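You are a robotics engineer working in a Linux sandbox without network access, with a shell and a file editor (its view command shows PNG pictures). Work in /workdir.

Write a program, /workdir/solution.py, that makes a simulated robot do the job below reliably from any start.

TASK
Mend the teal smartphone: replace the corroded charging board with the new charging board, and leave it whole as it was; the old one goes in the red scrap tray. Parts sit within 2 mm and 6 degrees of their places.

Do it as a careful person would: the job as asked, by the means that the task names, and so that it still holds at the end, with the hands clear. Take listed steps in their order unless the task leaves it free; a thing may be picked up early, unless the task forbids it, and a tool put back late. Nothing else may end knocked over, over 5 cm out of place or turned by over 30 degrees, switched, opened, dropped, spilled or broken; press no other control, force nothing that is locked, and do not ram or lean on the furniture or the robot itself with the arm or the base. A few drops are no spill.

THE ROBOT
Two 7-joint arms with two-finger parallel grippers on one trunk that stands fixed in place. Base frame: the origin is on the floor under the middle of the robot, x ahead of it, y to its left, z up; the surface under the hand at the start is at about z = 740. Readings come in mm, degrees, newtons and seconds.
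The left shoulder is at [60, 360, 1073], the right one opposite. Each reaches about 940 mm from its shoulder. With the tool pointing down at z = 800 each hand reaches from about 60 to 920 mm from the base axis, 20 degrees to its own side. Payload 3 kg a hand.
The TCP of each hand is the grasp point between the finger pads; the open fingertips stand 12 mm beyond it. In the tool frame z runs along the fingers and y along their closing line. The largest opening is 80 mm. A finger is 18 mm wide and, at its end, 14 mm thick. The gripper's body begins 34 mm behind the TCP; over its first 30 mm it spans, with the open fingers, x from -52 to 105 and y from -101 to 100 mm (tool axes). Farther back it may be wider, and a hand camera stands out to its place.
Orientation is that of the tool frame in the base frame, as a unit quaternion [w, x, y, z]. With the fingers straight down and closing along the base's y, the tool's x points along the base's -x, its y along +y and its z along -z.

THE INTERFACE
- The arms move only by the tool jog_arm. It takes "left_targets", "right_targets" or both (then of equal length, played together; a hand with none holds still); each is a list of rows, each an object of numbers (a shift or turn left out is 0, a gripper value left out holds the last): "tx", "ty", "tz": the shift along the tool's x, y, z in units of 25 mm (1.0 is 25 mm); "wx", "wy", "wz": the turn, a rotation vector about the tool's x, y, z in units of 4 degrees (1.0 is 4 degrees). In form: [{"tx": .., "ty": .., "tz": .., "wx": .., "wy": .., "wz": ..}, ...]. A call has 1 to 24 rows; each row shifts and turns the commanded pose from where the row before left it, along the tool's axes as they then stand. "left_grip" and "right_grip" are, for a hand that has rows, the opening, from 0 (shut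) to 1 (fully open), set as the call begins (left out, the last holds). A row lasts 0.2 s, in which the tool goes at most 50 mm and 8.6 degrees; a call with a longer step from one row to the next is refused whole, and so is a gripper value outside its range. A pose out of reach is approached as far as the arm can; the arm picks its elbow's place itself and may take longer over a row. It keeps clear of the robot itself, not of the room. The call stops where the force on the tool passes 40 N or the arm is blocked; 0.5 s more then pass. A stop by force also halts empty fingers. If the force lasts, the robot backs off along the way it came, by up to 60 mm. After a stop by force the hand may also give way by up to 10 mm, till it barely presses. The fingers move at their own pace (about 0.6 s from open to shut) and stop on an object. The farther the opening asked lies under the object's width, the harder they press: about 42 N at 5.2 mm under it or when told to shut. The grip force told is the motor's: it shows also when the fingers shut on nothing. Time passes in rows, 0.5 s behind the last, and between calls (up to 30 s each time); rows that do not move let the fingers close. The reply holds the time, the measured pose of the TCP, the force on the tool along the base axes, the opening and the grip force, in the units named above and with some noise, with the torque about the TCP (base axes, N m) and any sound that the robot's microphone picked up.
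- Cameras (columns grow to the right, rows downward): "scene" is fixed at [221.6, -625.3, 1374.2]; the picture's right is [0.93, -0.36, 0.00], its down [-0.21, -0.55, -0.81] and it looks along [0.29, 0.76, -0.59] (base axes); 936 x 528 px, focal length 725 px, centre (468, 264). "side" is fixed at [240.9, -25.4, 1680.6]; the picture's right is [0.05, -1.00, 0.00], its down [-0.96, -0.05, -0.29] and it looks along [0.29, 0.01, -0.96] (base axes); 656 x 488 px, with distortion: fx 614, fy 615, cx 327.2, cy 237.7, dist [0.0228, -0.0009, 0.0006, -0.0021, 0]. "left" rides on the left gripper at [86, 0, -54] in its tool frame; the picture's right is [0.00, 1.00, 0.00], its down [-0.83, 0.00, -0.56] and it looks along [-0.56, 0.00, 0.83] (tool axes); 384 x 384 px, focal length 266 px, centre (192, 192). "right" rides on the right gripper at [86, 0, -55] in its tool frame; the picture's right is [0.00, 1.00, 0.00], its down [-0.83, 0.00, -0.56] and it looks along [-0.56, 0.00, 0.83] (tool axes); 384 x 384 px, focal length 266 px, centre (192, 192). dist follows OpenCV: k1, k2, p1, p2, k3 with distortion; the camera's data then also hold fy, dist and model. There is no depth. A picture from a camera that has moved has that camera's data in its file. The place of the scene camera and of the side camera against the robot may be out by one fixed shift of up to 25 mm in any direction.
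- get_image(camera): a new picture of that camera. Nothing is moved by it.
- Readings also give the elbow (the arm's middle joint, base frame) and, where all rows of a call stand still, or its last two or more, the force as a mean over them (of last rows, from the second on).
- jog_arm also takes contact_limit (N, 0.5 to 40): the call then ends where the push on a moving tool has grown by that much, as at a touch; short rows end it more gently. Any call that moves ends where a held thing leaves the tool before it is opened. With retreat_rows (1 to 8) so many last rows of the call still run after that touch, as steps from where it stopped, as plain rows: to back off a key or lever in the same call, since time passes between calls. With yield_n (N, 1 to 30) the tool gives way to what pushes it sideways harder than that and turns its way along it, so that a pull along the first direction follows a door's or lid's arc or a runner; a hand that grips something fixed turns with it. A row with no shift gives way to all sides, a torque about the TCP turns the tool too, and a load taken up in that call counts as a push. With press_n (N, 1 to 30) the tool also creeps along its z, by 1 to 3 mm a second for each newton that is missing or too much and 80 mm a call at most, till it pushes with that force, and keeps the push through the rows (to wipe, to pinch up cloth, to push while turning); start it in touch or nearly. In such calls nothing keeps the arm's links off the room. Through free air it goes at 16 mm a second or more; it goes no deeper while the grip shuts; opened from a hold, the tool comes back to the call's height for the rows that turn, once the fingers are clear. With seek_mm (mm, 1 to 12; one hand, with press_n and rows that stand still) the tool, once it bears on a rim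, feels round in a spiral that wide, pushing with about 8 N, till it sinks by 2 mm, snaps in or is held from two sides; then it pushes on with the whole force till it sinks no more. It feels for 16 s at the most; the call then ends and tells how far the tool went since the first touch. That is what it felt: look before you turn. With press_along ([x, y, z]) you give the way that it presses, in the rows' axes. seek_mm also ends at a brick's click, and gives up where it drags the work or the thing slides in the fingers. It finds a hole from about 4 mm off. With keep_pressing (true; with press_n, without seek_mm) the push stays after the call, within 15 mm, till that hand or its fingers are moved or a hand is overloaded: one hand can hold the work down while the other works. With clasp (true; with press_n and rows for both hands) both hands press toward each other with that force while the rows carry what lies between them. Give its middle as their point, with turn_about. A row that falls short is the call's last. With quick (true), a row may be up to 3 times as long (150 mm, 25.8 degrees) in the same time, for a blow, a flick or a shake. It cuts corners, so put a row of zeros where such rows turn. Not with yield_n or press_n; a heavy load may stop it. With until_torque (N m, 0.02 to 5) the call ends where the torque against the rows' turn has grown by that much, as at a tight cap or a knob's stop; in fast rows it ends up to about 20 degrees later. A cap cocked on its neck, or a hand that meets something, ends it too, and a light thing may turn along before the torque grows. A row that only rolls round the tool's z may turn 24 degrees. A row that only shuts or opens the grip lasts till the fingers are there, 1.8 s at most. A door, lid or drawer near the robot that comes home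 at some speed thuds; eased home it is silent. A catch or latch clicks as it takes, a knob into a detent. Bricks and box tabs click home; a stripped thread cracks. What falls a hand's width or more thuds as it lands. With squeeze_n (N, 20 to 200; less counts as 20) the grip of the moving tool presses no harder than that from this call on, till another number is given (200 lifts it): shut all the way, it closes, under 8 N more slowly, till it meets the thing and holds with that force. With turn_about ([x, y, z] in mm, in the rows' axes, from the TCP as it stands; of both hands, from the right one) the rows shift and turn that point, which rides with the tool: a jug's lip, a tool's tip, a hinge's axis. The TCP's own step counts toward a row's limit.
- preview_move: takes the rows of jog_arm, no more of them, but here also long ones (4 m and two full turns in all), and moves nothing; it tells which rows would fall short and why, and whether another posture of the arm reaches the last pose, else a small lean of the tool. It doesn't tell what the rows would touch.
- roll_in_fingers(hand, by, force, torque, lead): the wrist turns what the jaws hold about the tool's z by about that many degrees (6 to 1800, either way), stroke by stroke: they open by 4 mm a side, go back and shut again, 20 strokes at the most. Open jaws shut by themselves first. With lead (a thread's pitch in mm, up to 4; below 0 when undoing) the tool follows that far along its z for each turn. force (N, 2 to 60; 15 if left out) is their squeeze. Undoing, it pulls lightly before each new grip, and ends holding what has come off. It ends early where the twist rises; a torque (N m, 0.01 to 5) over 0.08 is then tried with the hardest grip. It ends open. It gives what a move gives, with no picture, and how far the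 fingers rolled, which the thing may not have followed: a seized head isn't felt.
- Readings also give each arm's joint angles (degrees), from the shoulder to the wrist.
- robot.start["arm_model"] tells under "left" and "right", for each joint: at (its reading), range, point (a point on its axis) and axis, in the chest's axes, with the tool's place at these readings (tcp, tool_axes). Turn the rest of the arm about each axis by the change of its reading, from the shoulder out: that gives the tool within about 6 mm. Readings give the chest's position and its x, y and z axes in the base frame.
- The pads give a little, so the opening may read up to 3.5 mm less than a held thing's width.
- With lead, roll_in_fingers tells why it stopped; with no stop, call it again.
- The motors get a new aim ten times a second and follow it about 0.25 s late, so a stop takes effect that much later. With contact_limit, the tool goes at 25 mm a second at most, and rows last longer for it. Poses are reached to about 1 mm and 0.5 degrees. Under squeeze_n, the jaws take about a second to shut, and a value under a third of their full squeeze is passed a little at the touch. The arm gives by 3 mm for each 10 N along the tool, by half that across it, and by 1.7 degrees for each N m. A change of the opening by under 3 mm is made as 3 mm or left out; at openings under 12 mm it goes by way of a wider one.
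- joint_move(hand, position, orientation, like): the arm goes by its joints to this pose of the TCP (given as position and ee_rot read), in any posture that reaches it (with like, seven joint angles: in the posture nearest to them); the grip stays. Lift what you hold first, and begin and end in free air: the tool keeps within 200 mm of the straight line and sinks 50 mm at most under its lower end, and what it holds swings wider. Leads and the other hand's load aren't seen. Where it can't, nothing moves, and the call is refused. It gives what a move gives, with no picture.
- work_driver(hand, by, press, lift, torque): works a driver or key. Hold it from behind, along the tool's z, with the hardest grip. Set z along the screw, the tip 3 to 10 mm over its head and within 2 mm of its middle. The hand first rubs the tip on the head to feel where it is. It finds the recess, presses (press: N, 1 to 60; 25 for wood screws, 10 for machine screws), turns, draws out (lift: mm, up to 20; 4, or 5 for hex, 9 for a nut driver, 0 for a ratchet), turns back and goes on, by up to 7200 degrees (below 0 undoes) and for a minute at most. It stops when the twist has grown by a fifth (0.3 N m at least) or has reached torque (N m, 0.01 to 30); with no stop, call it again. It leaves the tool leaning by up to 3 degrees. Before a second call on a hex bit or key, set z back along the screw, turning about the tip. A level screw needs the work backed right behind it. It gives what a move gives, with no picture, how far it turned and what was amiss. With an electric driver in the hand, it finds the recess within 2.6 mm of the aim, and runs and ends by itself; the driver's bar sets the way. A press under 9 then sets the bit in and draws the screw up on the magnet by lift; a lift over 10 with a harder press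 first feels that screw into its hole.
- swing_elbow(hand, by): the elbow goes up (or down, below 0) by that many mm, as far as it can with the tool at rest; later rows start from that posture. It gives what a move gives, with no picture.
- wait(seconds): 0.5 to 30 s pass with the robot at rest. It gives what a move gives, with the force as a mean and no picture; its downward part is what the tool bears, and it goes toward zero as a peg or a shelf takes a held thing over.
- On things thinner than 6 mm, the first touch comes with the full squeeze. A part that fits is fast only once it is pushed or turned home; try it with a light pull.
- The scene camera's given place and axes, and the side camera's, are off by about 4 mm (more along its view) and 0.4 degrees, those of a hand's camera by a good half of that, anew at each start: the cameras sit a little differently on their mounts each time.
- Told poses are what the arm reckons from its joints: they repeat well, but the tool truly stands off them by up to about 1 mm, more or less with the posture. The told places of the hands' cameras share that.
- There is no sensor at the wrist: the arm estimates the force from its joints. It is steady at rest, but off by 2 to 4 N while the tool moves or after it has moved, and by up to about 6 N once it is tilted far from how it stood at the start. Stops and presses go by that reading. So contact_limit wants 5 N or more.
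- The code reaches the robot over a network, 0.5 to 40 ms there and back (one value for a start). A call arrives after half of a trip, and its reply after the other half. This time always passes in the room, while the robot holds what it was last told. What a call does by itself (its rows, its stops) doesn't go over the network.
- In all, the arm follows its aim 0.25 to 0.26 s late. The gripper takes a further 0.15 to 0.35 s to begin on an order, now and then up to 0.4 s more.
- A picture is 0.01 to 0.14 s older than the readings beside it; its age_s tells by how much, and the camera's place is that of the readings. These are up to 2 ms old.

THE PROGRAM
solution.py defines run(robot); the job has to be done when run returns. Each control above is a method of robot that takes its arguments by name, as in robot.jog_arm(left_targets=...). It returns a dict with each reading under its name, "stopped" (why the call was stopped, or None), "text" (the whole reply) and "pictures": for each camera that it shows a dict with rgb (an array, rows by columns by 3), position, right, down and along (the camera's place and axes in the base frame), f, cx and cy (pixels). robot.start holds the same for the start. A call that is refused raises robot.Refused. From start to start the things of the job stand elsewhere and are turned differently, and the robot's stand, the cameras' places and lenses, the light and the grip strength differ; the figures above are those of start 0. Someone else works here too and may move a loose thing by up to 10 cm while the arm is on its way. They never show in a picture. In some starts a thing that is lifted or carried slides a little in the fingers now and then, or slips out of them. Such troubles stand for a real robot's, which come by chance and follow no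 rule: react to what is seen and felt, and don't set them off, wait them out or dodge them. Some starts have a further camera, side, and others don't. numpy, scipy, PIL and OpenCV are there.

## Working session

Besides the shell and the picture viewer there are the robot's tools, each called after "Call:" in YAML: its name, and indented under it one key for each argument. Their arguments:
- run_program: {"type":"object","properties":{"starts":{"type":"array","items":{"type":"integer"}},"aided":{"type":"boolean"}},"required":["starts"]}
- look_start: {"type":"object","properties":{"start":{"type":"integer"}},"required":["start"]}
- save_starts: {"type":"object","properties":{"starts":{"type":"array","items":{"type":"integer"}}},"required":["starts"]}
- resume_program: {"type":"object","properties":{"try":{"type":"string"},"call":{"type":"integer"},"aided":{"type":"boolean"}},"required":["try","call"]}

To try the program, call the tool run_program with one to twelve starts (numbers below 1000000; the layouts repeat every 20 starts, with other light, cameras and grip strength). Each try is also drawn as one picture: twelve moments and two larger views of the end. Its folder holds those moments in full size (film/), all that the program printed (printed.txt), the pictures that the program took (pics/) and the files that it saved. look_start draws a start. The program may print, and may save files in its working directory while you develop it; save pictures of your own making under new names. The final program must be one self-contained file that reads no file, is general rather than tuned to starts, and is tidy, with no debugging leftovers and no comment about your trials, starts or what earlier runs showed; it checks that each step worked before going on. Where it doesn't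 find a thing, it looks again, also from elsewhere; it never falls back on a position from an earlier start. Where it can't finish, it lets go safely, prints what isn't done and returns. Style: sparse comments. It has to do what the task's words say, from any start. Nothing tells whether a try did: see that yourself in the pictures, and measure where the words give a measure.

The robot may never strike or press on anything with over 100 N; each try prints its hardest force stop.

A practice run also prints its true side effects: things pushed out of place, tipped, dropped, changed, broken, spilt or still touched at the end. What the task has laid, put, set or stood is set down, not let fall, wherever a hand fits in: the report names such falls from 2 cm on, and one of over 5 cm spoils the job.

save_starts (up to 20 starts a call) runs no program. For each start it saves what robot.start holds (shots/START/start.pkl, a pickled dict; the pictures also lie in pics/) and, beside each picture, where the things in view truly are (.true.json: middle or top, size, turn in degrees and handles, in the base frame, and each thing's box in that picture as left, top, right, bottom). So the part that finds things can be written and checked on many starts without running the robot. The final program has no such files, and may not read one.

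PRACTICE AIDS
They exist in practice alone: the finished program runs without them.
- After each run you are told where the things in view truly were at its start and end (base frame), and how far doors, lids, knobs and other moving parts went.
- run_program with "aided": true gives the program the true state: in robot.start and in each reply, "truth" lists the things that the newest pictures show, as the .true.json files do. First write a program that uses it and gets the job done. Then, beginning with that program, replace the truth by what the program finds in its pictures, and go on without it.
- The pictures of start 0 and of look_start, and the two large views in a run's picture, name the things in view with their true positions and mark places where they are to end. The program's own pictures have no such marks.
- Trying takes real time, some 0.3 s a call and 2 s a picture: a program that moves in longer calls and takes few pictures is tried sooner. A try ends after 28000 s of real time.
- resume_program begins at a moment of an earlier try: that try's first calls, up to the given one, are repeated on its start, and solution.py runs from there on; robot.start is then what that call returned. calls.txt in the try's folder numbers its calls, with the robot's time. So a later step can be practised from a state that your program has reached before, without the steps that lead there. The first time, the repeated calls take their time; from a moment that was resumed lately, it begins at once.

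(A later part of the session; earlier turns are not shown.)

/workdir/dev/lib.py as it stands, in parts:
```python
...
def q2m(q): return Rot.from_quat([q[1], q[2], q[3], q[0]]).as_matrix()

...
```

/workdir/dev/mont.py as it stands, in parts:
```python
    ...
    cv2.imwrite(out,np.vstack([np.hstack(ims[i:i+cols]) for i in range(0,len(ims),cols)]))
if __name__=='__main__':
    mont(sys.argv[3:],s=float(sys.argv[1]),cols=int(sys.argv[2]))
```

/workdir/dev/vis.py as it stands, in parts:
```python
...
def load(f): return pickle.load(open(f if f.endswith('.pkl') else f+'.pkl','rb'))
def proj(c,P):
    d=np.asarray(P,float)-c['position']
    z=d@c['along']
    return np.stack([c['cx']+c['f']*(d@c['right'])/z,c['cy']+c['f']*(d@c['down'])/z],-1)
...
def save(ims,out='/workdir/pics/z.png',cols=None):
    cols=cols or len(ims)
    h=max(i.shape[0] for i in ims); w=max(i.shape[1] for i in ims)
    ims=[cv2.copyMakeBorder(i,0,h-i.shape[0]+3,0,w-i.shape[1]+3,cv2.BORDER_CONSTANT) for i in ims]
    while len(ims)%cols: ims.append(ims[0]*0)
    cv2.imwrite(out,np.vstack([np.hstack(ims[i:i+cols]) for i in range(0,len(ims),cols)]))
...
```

View /workdir/pics/z2.png

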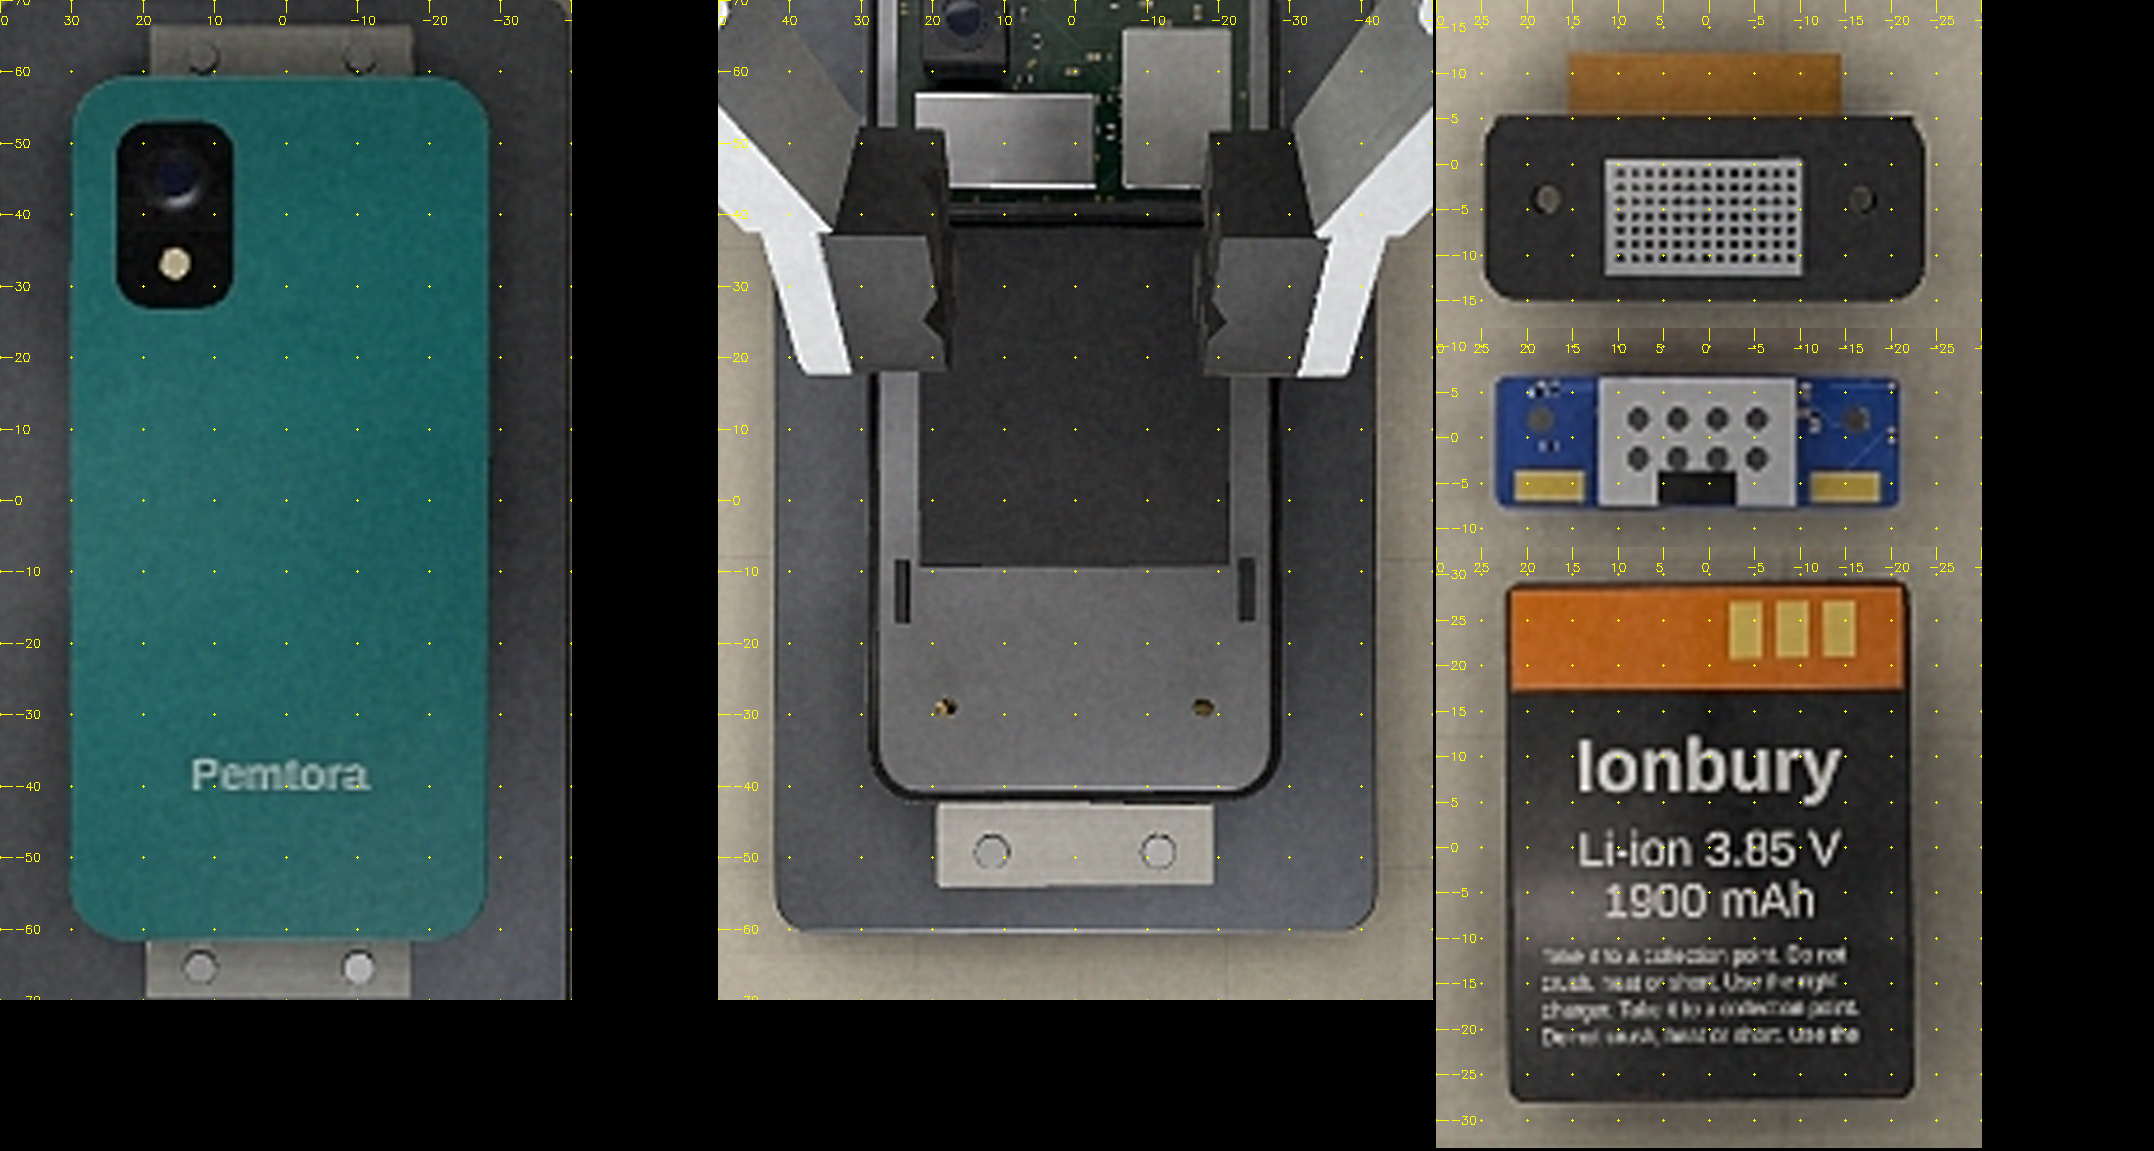

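```bash
cd /workdir/dev;  python3 -c "
from vis import *
ims=[]
for s in (3,7,13):
  r=f'../runs/010_start{s}/'
  for n,b in (('speaker_mat',(112,235,272,325)),('speaker_hover',(112,215,272,325)),('new_in2',(130,205,270,325))):
    im=load(r+n)['rgb'][b[1]:b[3],b[0]:b[2],::-1]
    im=cv2.resize(im,None,fx=4,fy=4,interpolation=cv2.INTER_CUBIC)[::-1,::-1]
    ims.append((255*(im/255.)**0.75).astype(np.uint8))
save(ims,'/workdir/pics/z2.png',3)"
```

```text
(no output)
```

View /workdir/pics/z2.png

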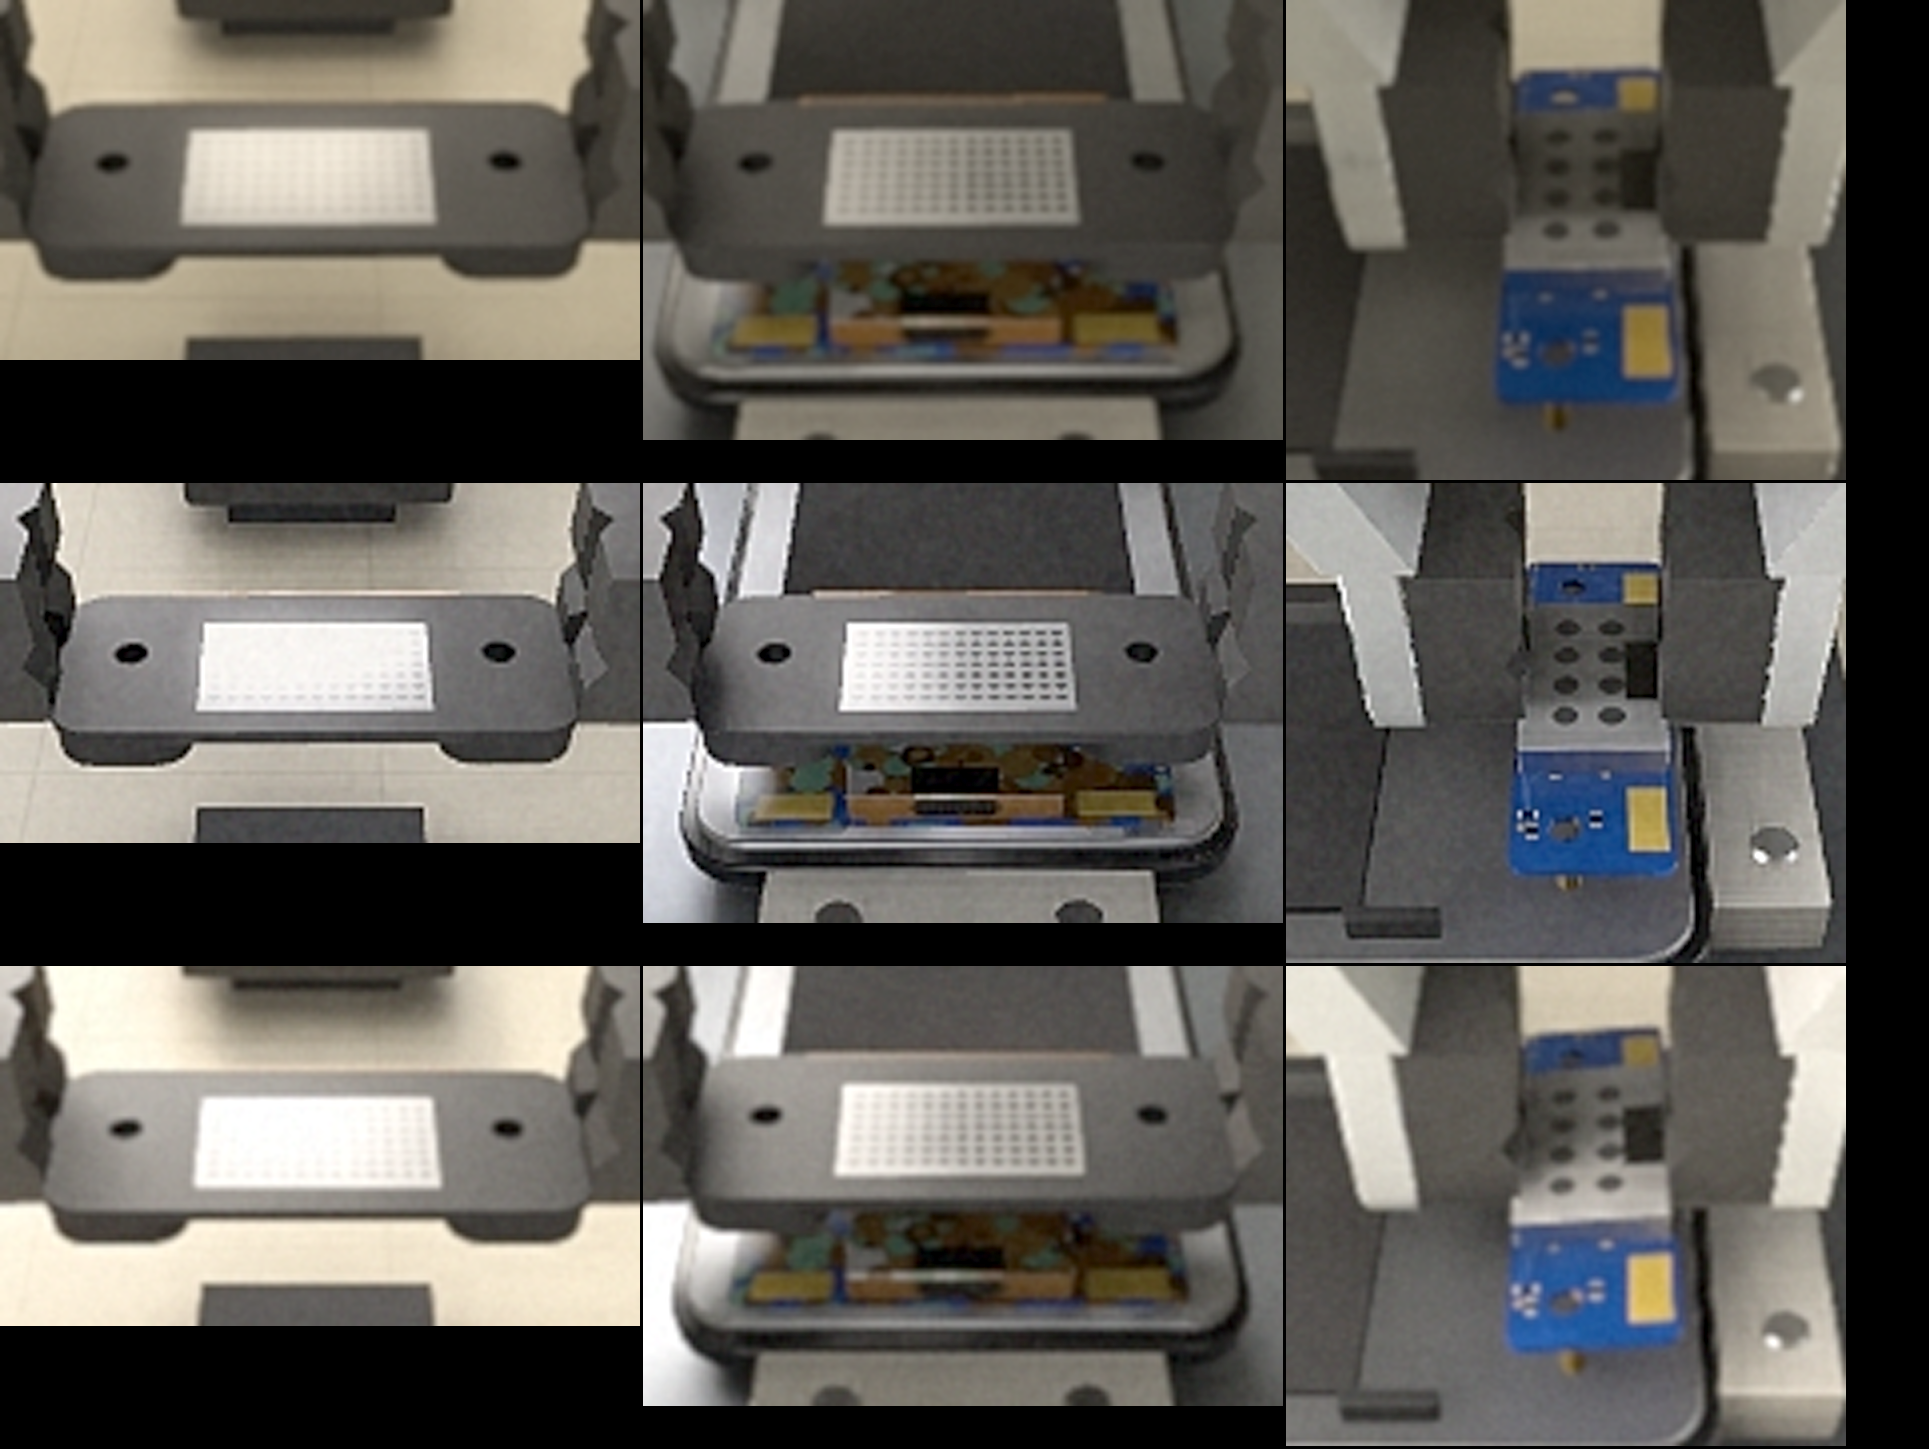

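```bash
cd /workdir/dev; cat > core.py <<'EOF'
import math

import cv2
import numpy as np
from scipy.spatial.transform import Rotation


def pose(x=0.0, y=0.0, z=0.0, yaw=0.0):
    T = np.eye(4)
    T[:3, :3] = Rotation.from_euler("z", yaw, degrees=True).as_matrix()
    T[:3, 3] = x, y, z
    return T


def nudged(T, step):
    """T shifted by step[:3] and turned about its own origin by step[3:] (degrees), in base axes."""
    out = T.copy()
    out[:3, :3] = Rotation.from_rotvec(step[3:], degrees=True).as_matrix() @ T[:3, :3]
    out[:3, 3] += step[:3]
    return out


def gap(T, origin):
    turn = Rotation.from_matrix(T[:3, :3] @ origin[:3, :3].T).as_rotvec(degrees=True)
    return np.r_[T[:3, 3] - origin[:3, 3], turn]


def apply(T, points):
    return np.asarray(points, float) @ T[:3, :3].T + T[:3, 3]


def yaw_of(T):
    return math.degrees(math.atan2(T[1, 0], T[0, 0]))


def tilt_of(T):
    return math.degrees(math.acos(np.clip(T[2, 2], -1, 1)))


inv = np.linalg.inv

DARK, LIGHT = (-1, -1, -1), (1, 1, 1)
TEAL, BLUE, GOLD, ORANGE, RED = (-1.4, 0.8, 0.6), (-1, -0.2, 1.2), (1, 0.8, -0.7), (1, 0.1, -0.7), (0.6, -1, -0.8)


def edge(a, b, out, tone, drop=0.0, count=None):
    """Rows of point, direction, outward normal, colour step to the inside and wall height."""
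    a, b = np.array(a, float), np.array(b, float)
    length = np.linalg.norm(b - a)
    count = count or int(np.clip(length, 2, 10 + length / 4))
    points = a + np.outer((np.arange(count) + 0.5) / count, b - a)
    rest = np.r_[(b - a) / length, out, np.array(tone) / np.linalg.norm(tone), drop]
    return np.hstack([points, np.tile(rest, (count, 1))])


def rect(x0, x1, y0, y1, z, tone, drop=0.0, corner=0.6, sides="nfrl", counts=None):
    c = corner
    lines = {"n": ((x0, y0 + c), (x0, y1 - c), (-1, 0)), "f": ((x1, y0 + c), (x1, y1 - c), (1, 0)),
             "r": ((x0 + c, y0), (x1 - c, y0), (0, -1)), "l": ((x0 + c, y1), (x1 - c, y1), (0, 1))}
    return np.vstack([edge((*lines[k][0], z), (*lines[k][1], z), (*lines[k][2], 0), tone, drop, counts and counts[k]) for k in sides])


def disc(x, y, z, radius, tone, count=6):
    rows = []
    for a in np.arange(count) * 2 * math.pi / count + math.pi / 2:
        out = np.array([math.cos(a), math.sin(a), 0])
        mid, side = (x, y, z) + radius * out, 0.1 * np.array([-out[1], out[0], 0])
        rows.append(edge(mid - side, mid + side, out, tone, count=1))
    return np.vstack(rows)


def finger_edges(width, g):
    rows = []
    for s in (1, -1):
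        y = s * width / 2
        rows += [edge((g[0], y + s * g[1], -4), (g[0], y + s * g[2], 9), (0, s, 0), DARK, count=14),
                 edge((7, y + s * g[3], g[4]), (-7, y + s * g[5], g[4]), (0, s, 0), DARK, count=14),
                 edge((9, y + s * 1.5, 12), (9, y + s * 7.5, 12), (0, 0, 1), DARK, count=8),
                 edge((-9, y + s * 1.5, g[6]), (-9, y + s * 7.5, g[6]), (0, 0, -1), DARK, count=8)]
    return np.vstack(rows)


class View:
    def __init__(self, picture, tool=None, width=None):
        self.rgb = cv2.GaussianBlur(picture["rgb"].astype(np.float32), (0, 0), 0.6)
        self.f, self.centre = picture["f"], np.array([picture["cx"], picture["cy"]])
        self.T = np.eye(4)
        axes = np.column_stack([picture[k] for k in ("right", "down", "along")])
        self.T[:3, :3] = Rotation.from_matrix(axes).as_matrix()
        self.T[:3, 3] = picture["position"]
        self.tool, self.width = tool, width
        self.hidden = np.zeros(self.rgb.shape[:2], np.uint8)

    def project(self, points):
        q = (points - self.T[:3, 3]) @ self.T[:3, :3]
        return self.f * q[..., :2] / np.maximum(q[..., 2:], 1.0) + self.centre - 0.5

    def hide(self, corners):
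        cv2.fillConvexPoly(self.hidden, cv2.convexHull(np.round(self.project(corners)).astype(np.int32)), 1)

    def hide_fingers(self):
        for s in (1, -1):
            rings = [[(x, s * (self.width / 2 + y), z) for x in (-w, w) for y in ys]
                     for z, w, ys in ((12.6, 9.6, (0.3, 15)), (-6.6, 9.6, (0.3, 16)), (-34, 13, (13, 30)))]
            self.hide(apply(self.tool, rings[0] + rings[1]))
            self.hide(apply(self.tool, [(x, y + s * 8 * (abs(y) < self.width / 2 + 5), z) for x, y, z in rings[1]] + rings[2]))

    def sees(self, uv):
        h, w = self.hidden.shape
        u, v = np.round(uv[..., 0]).astype(int), np.round(uv[..., 1]).astype(int)
        inside = (u > 3) & (u < w - 4) & (v > 3) & (v < h - 4)
        return inside & (self.hidden[v.clip(0, h - 1), u.clip(0, w - 1)] == 0)

    def sample(self, uv):
        uv = uv.astype(np.float32)
        return cv2.remap(self.rgb, uv[..., 0], uv[..., 1], cv2.INTER_CUBIC, borderMode=cv2.BORDER_REPLICATE)

    def outline(self, edges, T):
        """Edge points as seen from here: a wall that faces the camera ends at its foot."""
        R = T[:3, :3]
        points, along, out = apply(T, edges[:, :3]), edges[:, 3:6] @ R.T, edges[:, 6:9] @ R.T
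        facing = ((self.T[:3, 3] - points) * out).sum(1) > 0
        points -= np.outer(facing * edges[:, 12], R[:, 2])
        uv = self.project(points)
        tangent = self.project(points + 0.1 * along) - uv
        tangent /= np.linalg.norm(tangent, axis=1, keepdims=True) + 1e-9
        normal = tangent[:, ::-1] * (1, -1)
        normal *= np.sign(((self.project(points + 0.1 * out) - uv) * normal).sum(1))[:, None]
        return points, uv, normal, tangent

    def match(self, edges, T, reach):
        """For each edge point, how far outward (px) the picture's edge lies, and its weight."""
        points, uv, normal, tangent = self.outline(edges, T)
        ks = np.arange(-reach - 1, reach + 1.1, 0.5)
        line = uv[:, None] + ks[None, :, None] * normal[:, None]
        colour = (self.sample(line + 0.5 * tangent[:, None]) + self.sample(line - 0.5 * tangent[:, None])) / 2
        level = np.einsum("nkc,nc->nk", colour, edges[:, 9:12])
        step, ks = level[:, :-2] - level[:, 2:], ks[1:-1]
        mid = step[:, 1:-1]
        peaks = np.where((mid >= step[:, :-2]) & (mid > step[:, 2:]), mid, 0)
        i = (peaks * np.exp(-0.7 * (ks[1:-1] / reach) ** 2)).argmax(1)
        n = np.arange(len(uv))
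        a, b, c = step[n, i], step[n, i + 1], step[n, i + 2]
        offset = ks[i + 1] + 0.25 * np.clip((c - a) / np.maximum(2 * b - a - c, 1e-6), -1, 1)
        seen = self.sees(uv) & self.sees(uv + 2 * normal) & self.sees(uv - 2 * normal)
        return points, uv, normal, offset, np.clip((peaks[n, i] - 2.5) / 10, 0, 1) * seen, seen

    def fit(self, edges, guess, spread, reaches=(6, 4, 2.5, 1.5, 1.5)):
        """Pose near guess that puts the edges on the picture's, and the share of them that agree."""
        T, prior = guess.copy(), 1 / np.asarray(spread, float) ** 2
        for reach in reaches:
            points, uv, normal, offset, weight, seen = self.match(edges, T, reach)
            slope = np.stack([((self.project(points + 0.01 * e) - uv) * normal).sum(1) * 100 for e in np.eye(3)], 1)
            J = np.hstack([slope, np.radians(np.cross(points - T[:3, 3], slope))])
            step, error = np.zeros(6), gap(T, guess)
            for scale in np.array([2, 1, 0.6, 0.4, 0.3]) * reach:
                w = weight / (1 + ((offset - J @ step) / scale) ** 2) ** 2
                step = np.linalg.solve(J.T * w @ J + np.diag(prior), J.T * w @ offset - prior * error)
            T = nudged(T, step)
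        agree = (weight > 0.15) & (np.abs(offset - J @ step) < 0.8)
        return T, agree.sum() / max(seen.sum(), 0.35 * len(edges))
EOF
cat > bundle.py <<'EOF'
from core import *
import core, pickle, glob, os, json, sys
from vis import load, save
from scipy.optimize import least_squares
def tool_of(c):
    T=np.eye(4); T[:3,:3]=c['R']; T[:3,3]=c['tcp']; return T
def draw(v,items,s=3,box=None):
    im=cv2.resize(v.rgb.clip(0,255).astype(np.uint8)[:,:,::-1],None,fx=s,fy=s,interpolation=cv2.INTER_CUBIC)
    im[cv2.resize(v.hidden,None,fx=s,fy=s,interpolation=cv2.INTER_NEAREST)>0,0]//=2
    for e,T in items:
        p,uv,n,off,w,seen=v.match(e,T,1.5)
        for a,o,ww,se in zip(uv,off,w,seen):
            if se: cv2.circle(im,tuple(np.round((a+.5)*s-.5).astype(int)),1,(0,255,0) if ww>.15 and abs(o)<.8 else (0,0,255),-1)
    if box: im=im[box[1]*s:box[3]*s,box[0]*s:box[2]*s]
    return im[::-1,::-1].copy()
if __name__=='__main__':
    g=np.array([9,9.3,8.3,8.6,-6,8.6,-6.])
    runs=sorted(glob.glob('../runs/010_start*'))
    for it in range(4):
        data=[]
        for r in runs:
            T0=None
            for n in ('fin80','fin30'):
                c=load(r+'/'+n); v=View(c); tool=tool_of(c)
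                e=finger_edges(c['w'],g)
                T,sc=v.fit(e,tool,[4,4,4,.2,.2,.2],(14,10,6,4,2.5,1.5,1.5))
                p,uv,nn,off,w,seen=v.match(e,T,2.5)
                data.append((runs.index(r),v,tool,c['w'],uv+nn*off[:,None],nn,w))
                if it==3: print(r,n,c['w'],gap(inv(tool)@T,np.eye(4)).round(2),round(sc,2))
        def res(x):
            out=[]
            for k,v,tool,wd,m,nn,w in data:
                T=tool@nudged(np.eye(4),x[7+6*k:13+6*k])
                uv=v.project(apply(T,finger_edges(wd,x[:7])[:,:3]))
                out.append(((m-uv)*nn).sum(1)*w)
            out.append((x[7:].reshape(-1,6)/[3,3,3,.2,.2,.2]).ravel()*.5)
            return np.concatenate(out)
        s=least_squares(res,np.r_[g,np.zeros(6*len(runs))],loss='soft_l1',f_scale=.4); g=s.x[:7]; print(g.round(2),np.std(s.fun).round(3))
    print(s.x[7:].reshape(-1,6).round(2))
    ims=[]
    for k,v,tool,wd,*_ in data[:4]:
        T=tool@nudged(np.eye(4),s.x[7+6*k:13+6*k]); v.tool=T; v.width=wd
        a=draw(v,[(finger_edges(wd,g),T)],2,(0,240,384,384)); v.hide_fingers(); ims+=[a,draw(v,[],2,(0,240,384,384))]
    save(ims,cols=2)
EOF
python3 bundle.py
```

```text
[10.6   9.43  9.09  8.02 -4.64  8.05 -3.47] 1.818
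[12.61  9.38  9.3   7.93 -6.47  7.92 -3.84] 1.245
[13.77  9.58  9.43  8.04 -7.53  8.06 -4.23] 0.883
../runs/010_start0 fin80 80.0 [-5.39 -0.17  2.33  0.15  0.   -0.1 ] 0.83
../runs/010_start0 fin30 30.0 [-5.53 -0.22  2.48  0.06  0.   -0.04] 0.9
../runs/010_start13 fin80 80.0 [-3.73  0.7   2.46 -0.07  0.    0.03] 0.67
../runs/010_start13 fin30 29.5 [-3.85  0.66  2.51 -0.03  0.01  0.02] 0.7
../runs/010_start14 fin80 80.1 [-4.14 -1.    1.51 -0.19  0.01  0.09] 0.89
../runs/010_start14 fin30 29.7 [-3.89 -0.9   1.4  -0.06 -0.01  0.03] 0.9
../runs/010_start3 fin80 80.0 [-1.76  0.84 -0.16  0.    0.01 -0.  ] 0.89
../runs/010_start3 fin30 30.0 [-1.83  0.9   0.08 -0.01  0.    0.01] 0.75
../runs/010_start4 fin80 80.0 [-1.82 -0.98  2.64 -0.11 -0.    0.08] 0.48
../runs/010_start4 fin30 29.8 [ 1.63 -1.06 -0.53  0.03  0.   -0.03] 0.49
../runs/010_start7 fin80 79.9 [-5.67 -0.09  4.14 -0.13  0.    0.06] 0.76
../runs/010_start7 fin30 30.2 [-5.8  -0.15  4.27 -0.03 -0.    0.03] 0.65
[13.84  9.63  9.38  8.05 -7.58  8.07 -4.22] 0.898
[[-5.53 -0.2   2.43  0.14  0.   -0.23]
 [-3.85  0.67  2.5  -0.13  0.05 -0.02]
 [-4.19 -0.95  1.57 -0.15  0.    0.2 ]
 [-1.87  0.89 -0.05  0.08 -0.05  0.04]
 [-1.66 -1.74  2.39 -1.62  0.13 -1.91]
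 [-5.76 -0.14  4.16 -0.29 -0.21 -0.08]]
```

View /workdir/pics/z.png

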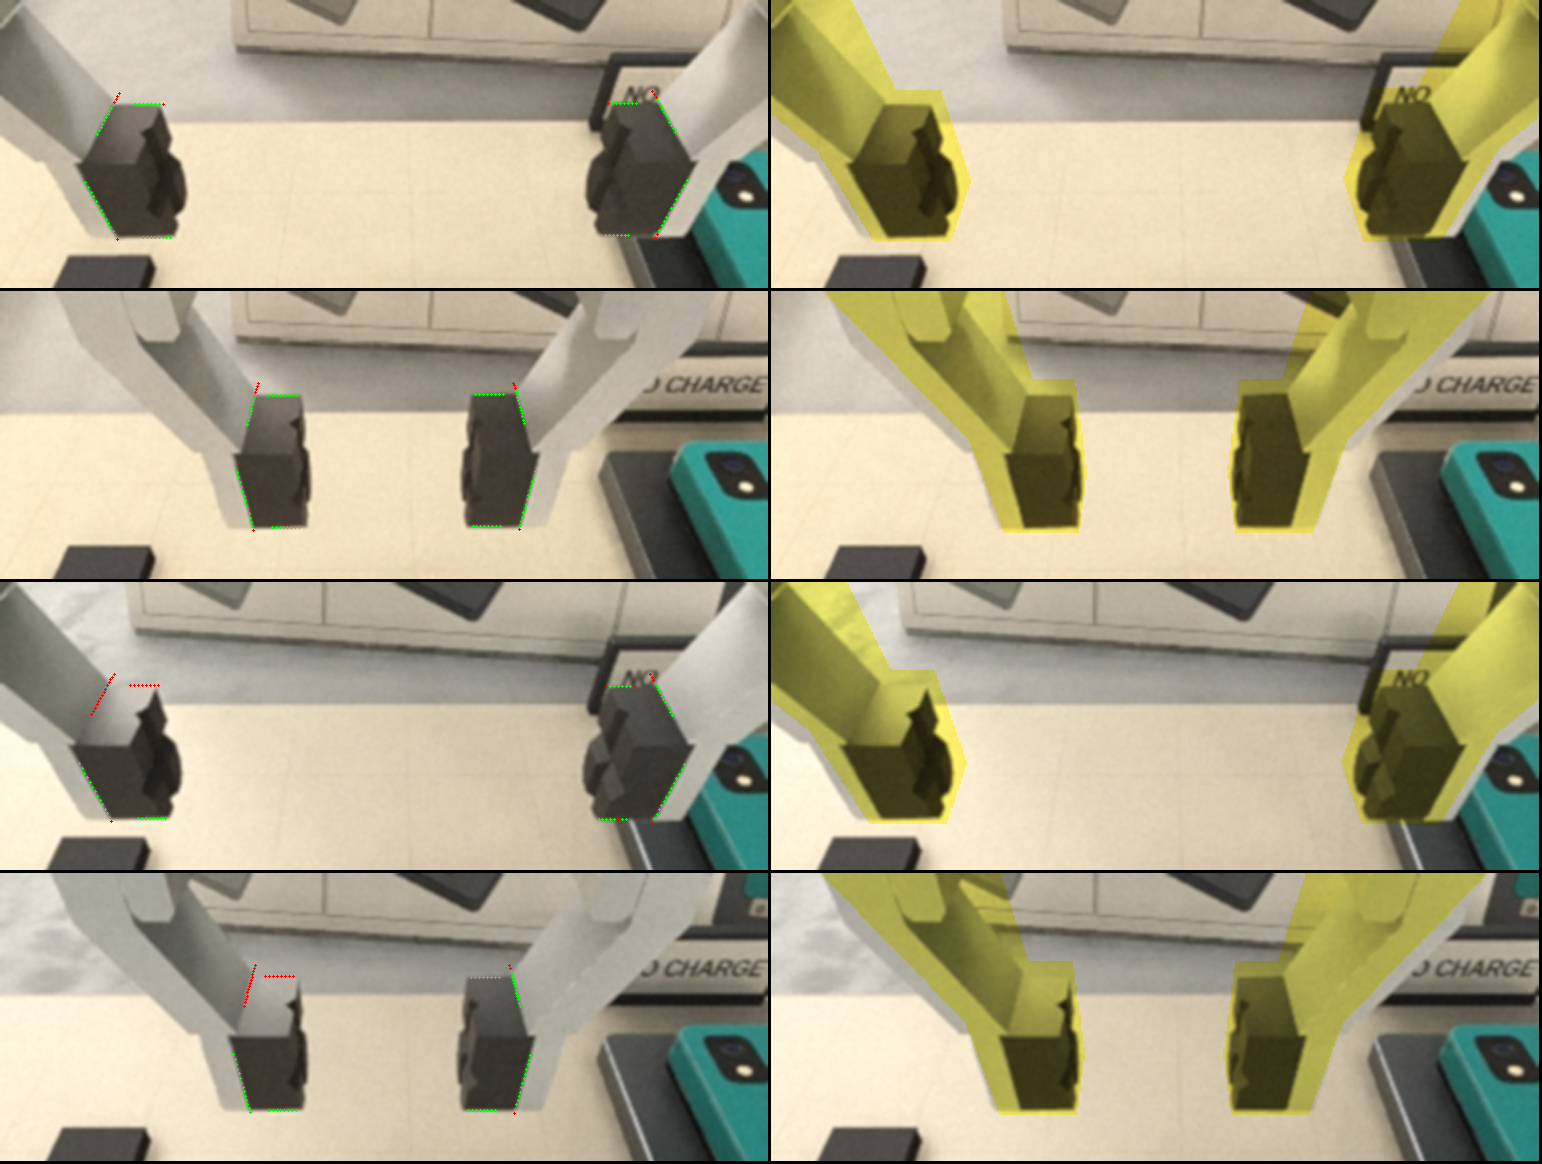

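```bash
cd /workdir/dev; cat > t1.py <<'EOF'
from bundle import *
from lib import q2m
for s in range(0,20,3):
    d=pickle.load(open(f'../shots/{s}/start.pkl','rb'))
    for h in ('left','right'):
        T=np.eye(4);T[:3,:3]=q2m(d[h+'_ee_rot']);T[:3,3]=d[h+'_position']
        M=inv(T)@View(d['pictures'][h]).T
        print(s,h,M[:3,3].round(2),M[:3,2].round(4),M[:3,0].round(4))
for n in ['fin80','closed_top','closed_side','old_grip','new_in']:
    c=load('../runs/010_start7/'+n); M=inv(tool_of(c))@View(c).T; print(n,M[:3,3].round(2),M[:3,2].round(4),M[:3,0].round(4),c['age_s'])
EOF
python3 t1.py
```

```text
0 left [ 85.5    0.27 -54.4 ] [-5.635e-01  6.000e-04  8.261e-01] [ 9.e-04  1.e+00 -1.e-04]
0 right [ 8.54e+01  7.00e-02 -5.42e+01] [-0.563  -0.      0.8265] [6.e-04 1.e+00 4.e-04]
3 left [ 85.2   -0.33 -54.6 ] [-0.5615  0.0015  0.8275] [ 2.0e-04  1.0e+00 -1.7e-03]
3 right [ 85.7   0.1 -54.3] [-0.5621  0.0021  0.8271] [ 0.001   1.     -0.0019]
6 left [ 85.4  -0.7 -54.5] [-5.629e-01  2.000e-04  8.265e-01] [ 2.e-04  1.e+00 -2.e-04]
6 right [ 85.5   0.1 -54.4] [-5.628e-01 -4.000e-04  8.266e-01] [-5.e-04  1.e+00  1.e-04]
9 left [ 86.    0.1 -54.9] [-5.619e-01 -4.000e-04  8.272e-01] [-1.3e-03  1.0e+00 -4.0e-04]
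9 right [ 8.572e+01  3.000e-02 -5.436e+01] [-0.5634  0.      0.8262] [-5.e-04  1.e+00 -4.e-04]
12 left [ 8.60e+01 -6.00e-02 -5.48e+01] [-0.562  -0.0017  0.8271] [3.0e-04 1.0e+00 2.3e-03]
12 right [ 85.8  -0.2 -54. ] [-0.5627 -0.0017  0.8266] [-0.001   1.      0.0014]
15 left [ 85.5  -0.7 -54.8] [-5.618e-01 -6.000e-04  8.273e-01] [-4.e-04  1.e+00  5.e-04]
15 right [ 85.3   0.  -54.5] [-0.561  -0.002   0.8278] [-0.0015  1.      0.0014]
18 left [ 85.     0.24 -54.7 ] [-5.631e-01  2.000e-04  8.264e-01] [-1.1e-03  1.0e+00 -9.0e-04]
18 right [ 85.6    0.27 -54.2 ] [-5.623e-01  2.000e-04  8.269e-01] [-0.001  1.    -0.001]
fin80 [ 86.51  -0.53 -54.63] [-5.624e-01  6.000e-04  8.269e-01] [-3.e-04  1.e+00 -1.e-03] 0.038
closed_top [ 86.17  -0.16 -54.28] [-5.619e-01 -2.000e-04  8.272e-01] [-9.e-04  1.e+00 -4.e-04] 0.045
closed_side [ 85.07  -0.56 -54.67] [-0.5613 -0.0012  0.8276] [-2.0e-04  1.0e+00  1.3e-03] 0.044
old_grip [ 85.6   -0.39 -54.4 ] [-5.619e-01 -8.000e-04  8.272e-01] [-1.2e-03  1.0e+00  1.0e-04] 0.029
new_in [ 85.5  -0.3 -54.6] [-0.5617 -0.0019  0.8274] [-3.0e-04  1.0e+00  2.1e-03] 0.043
```

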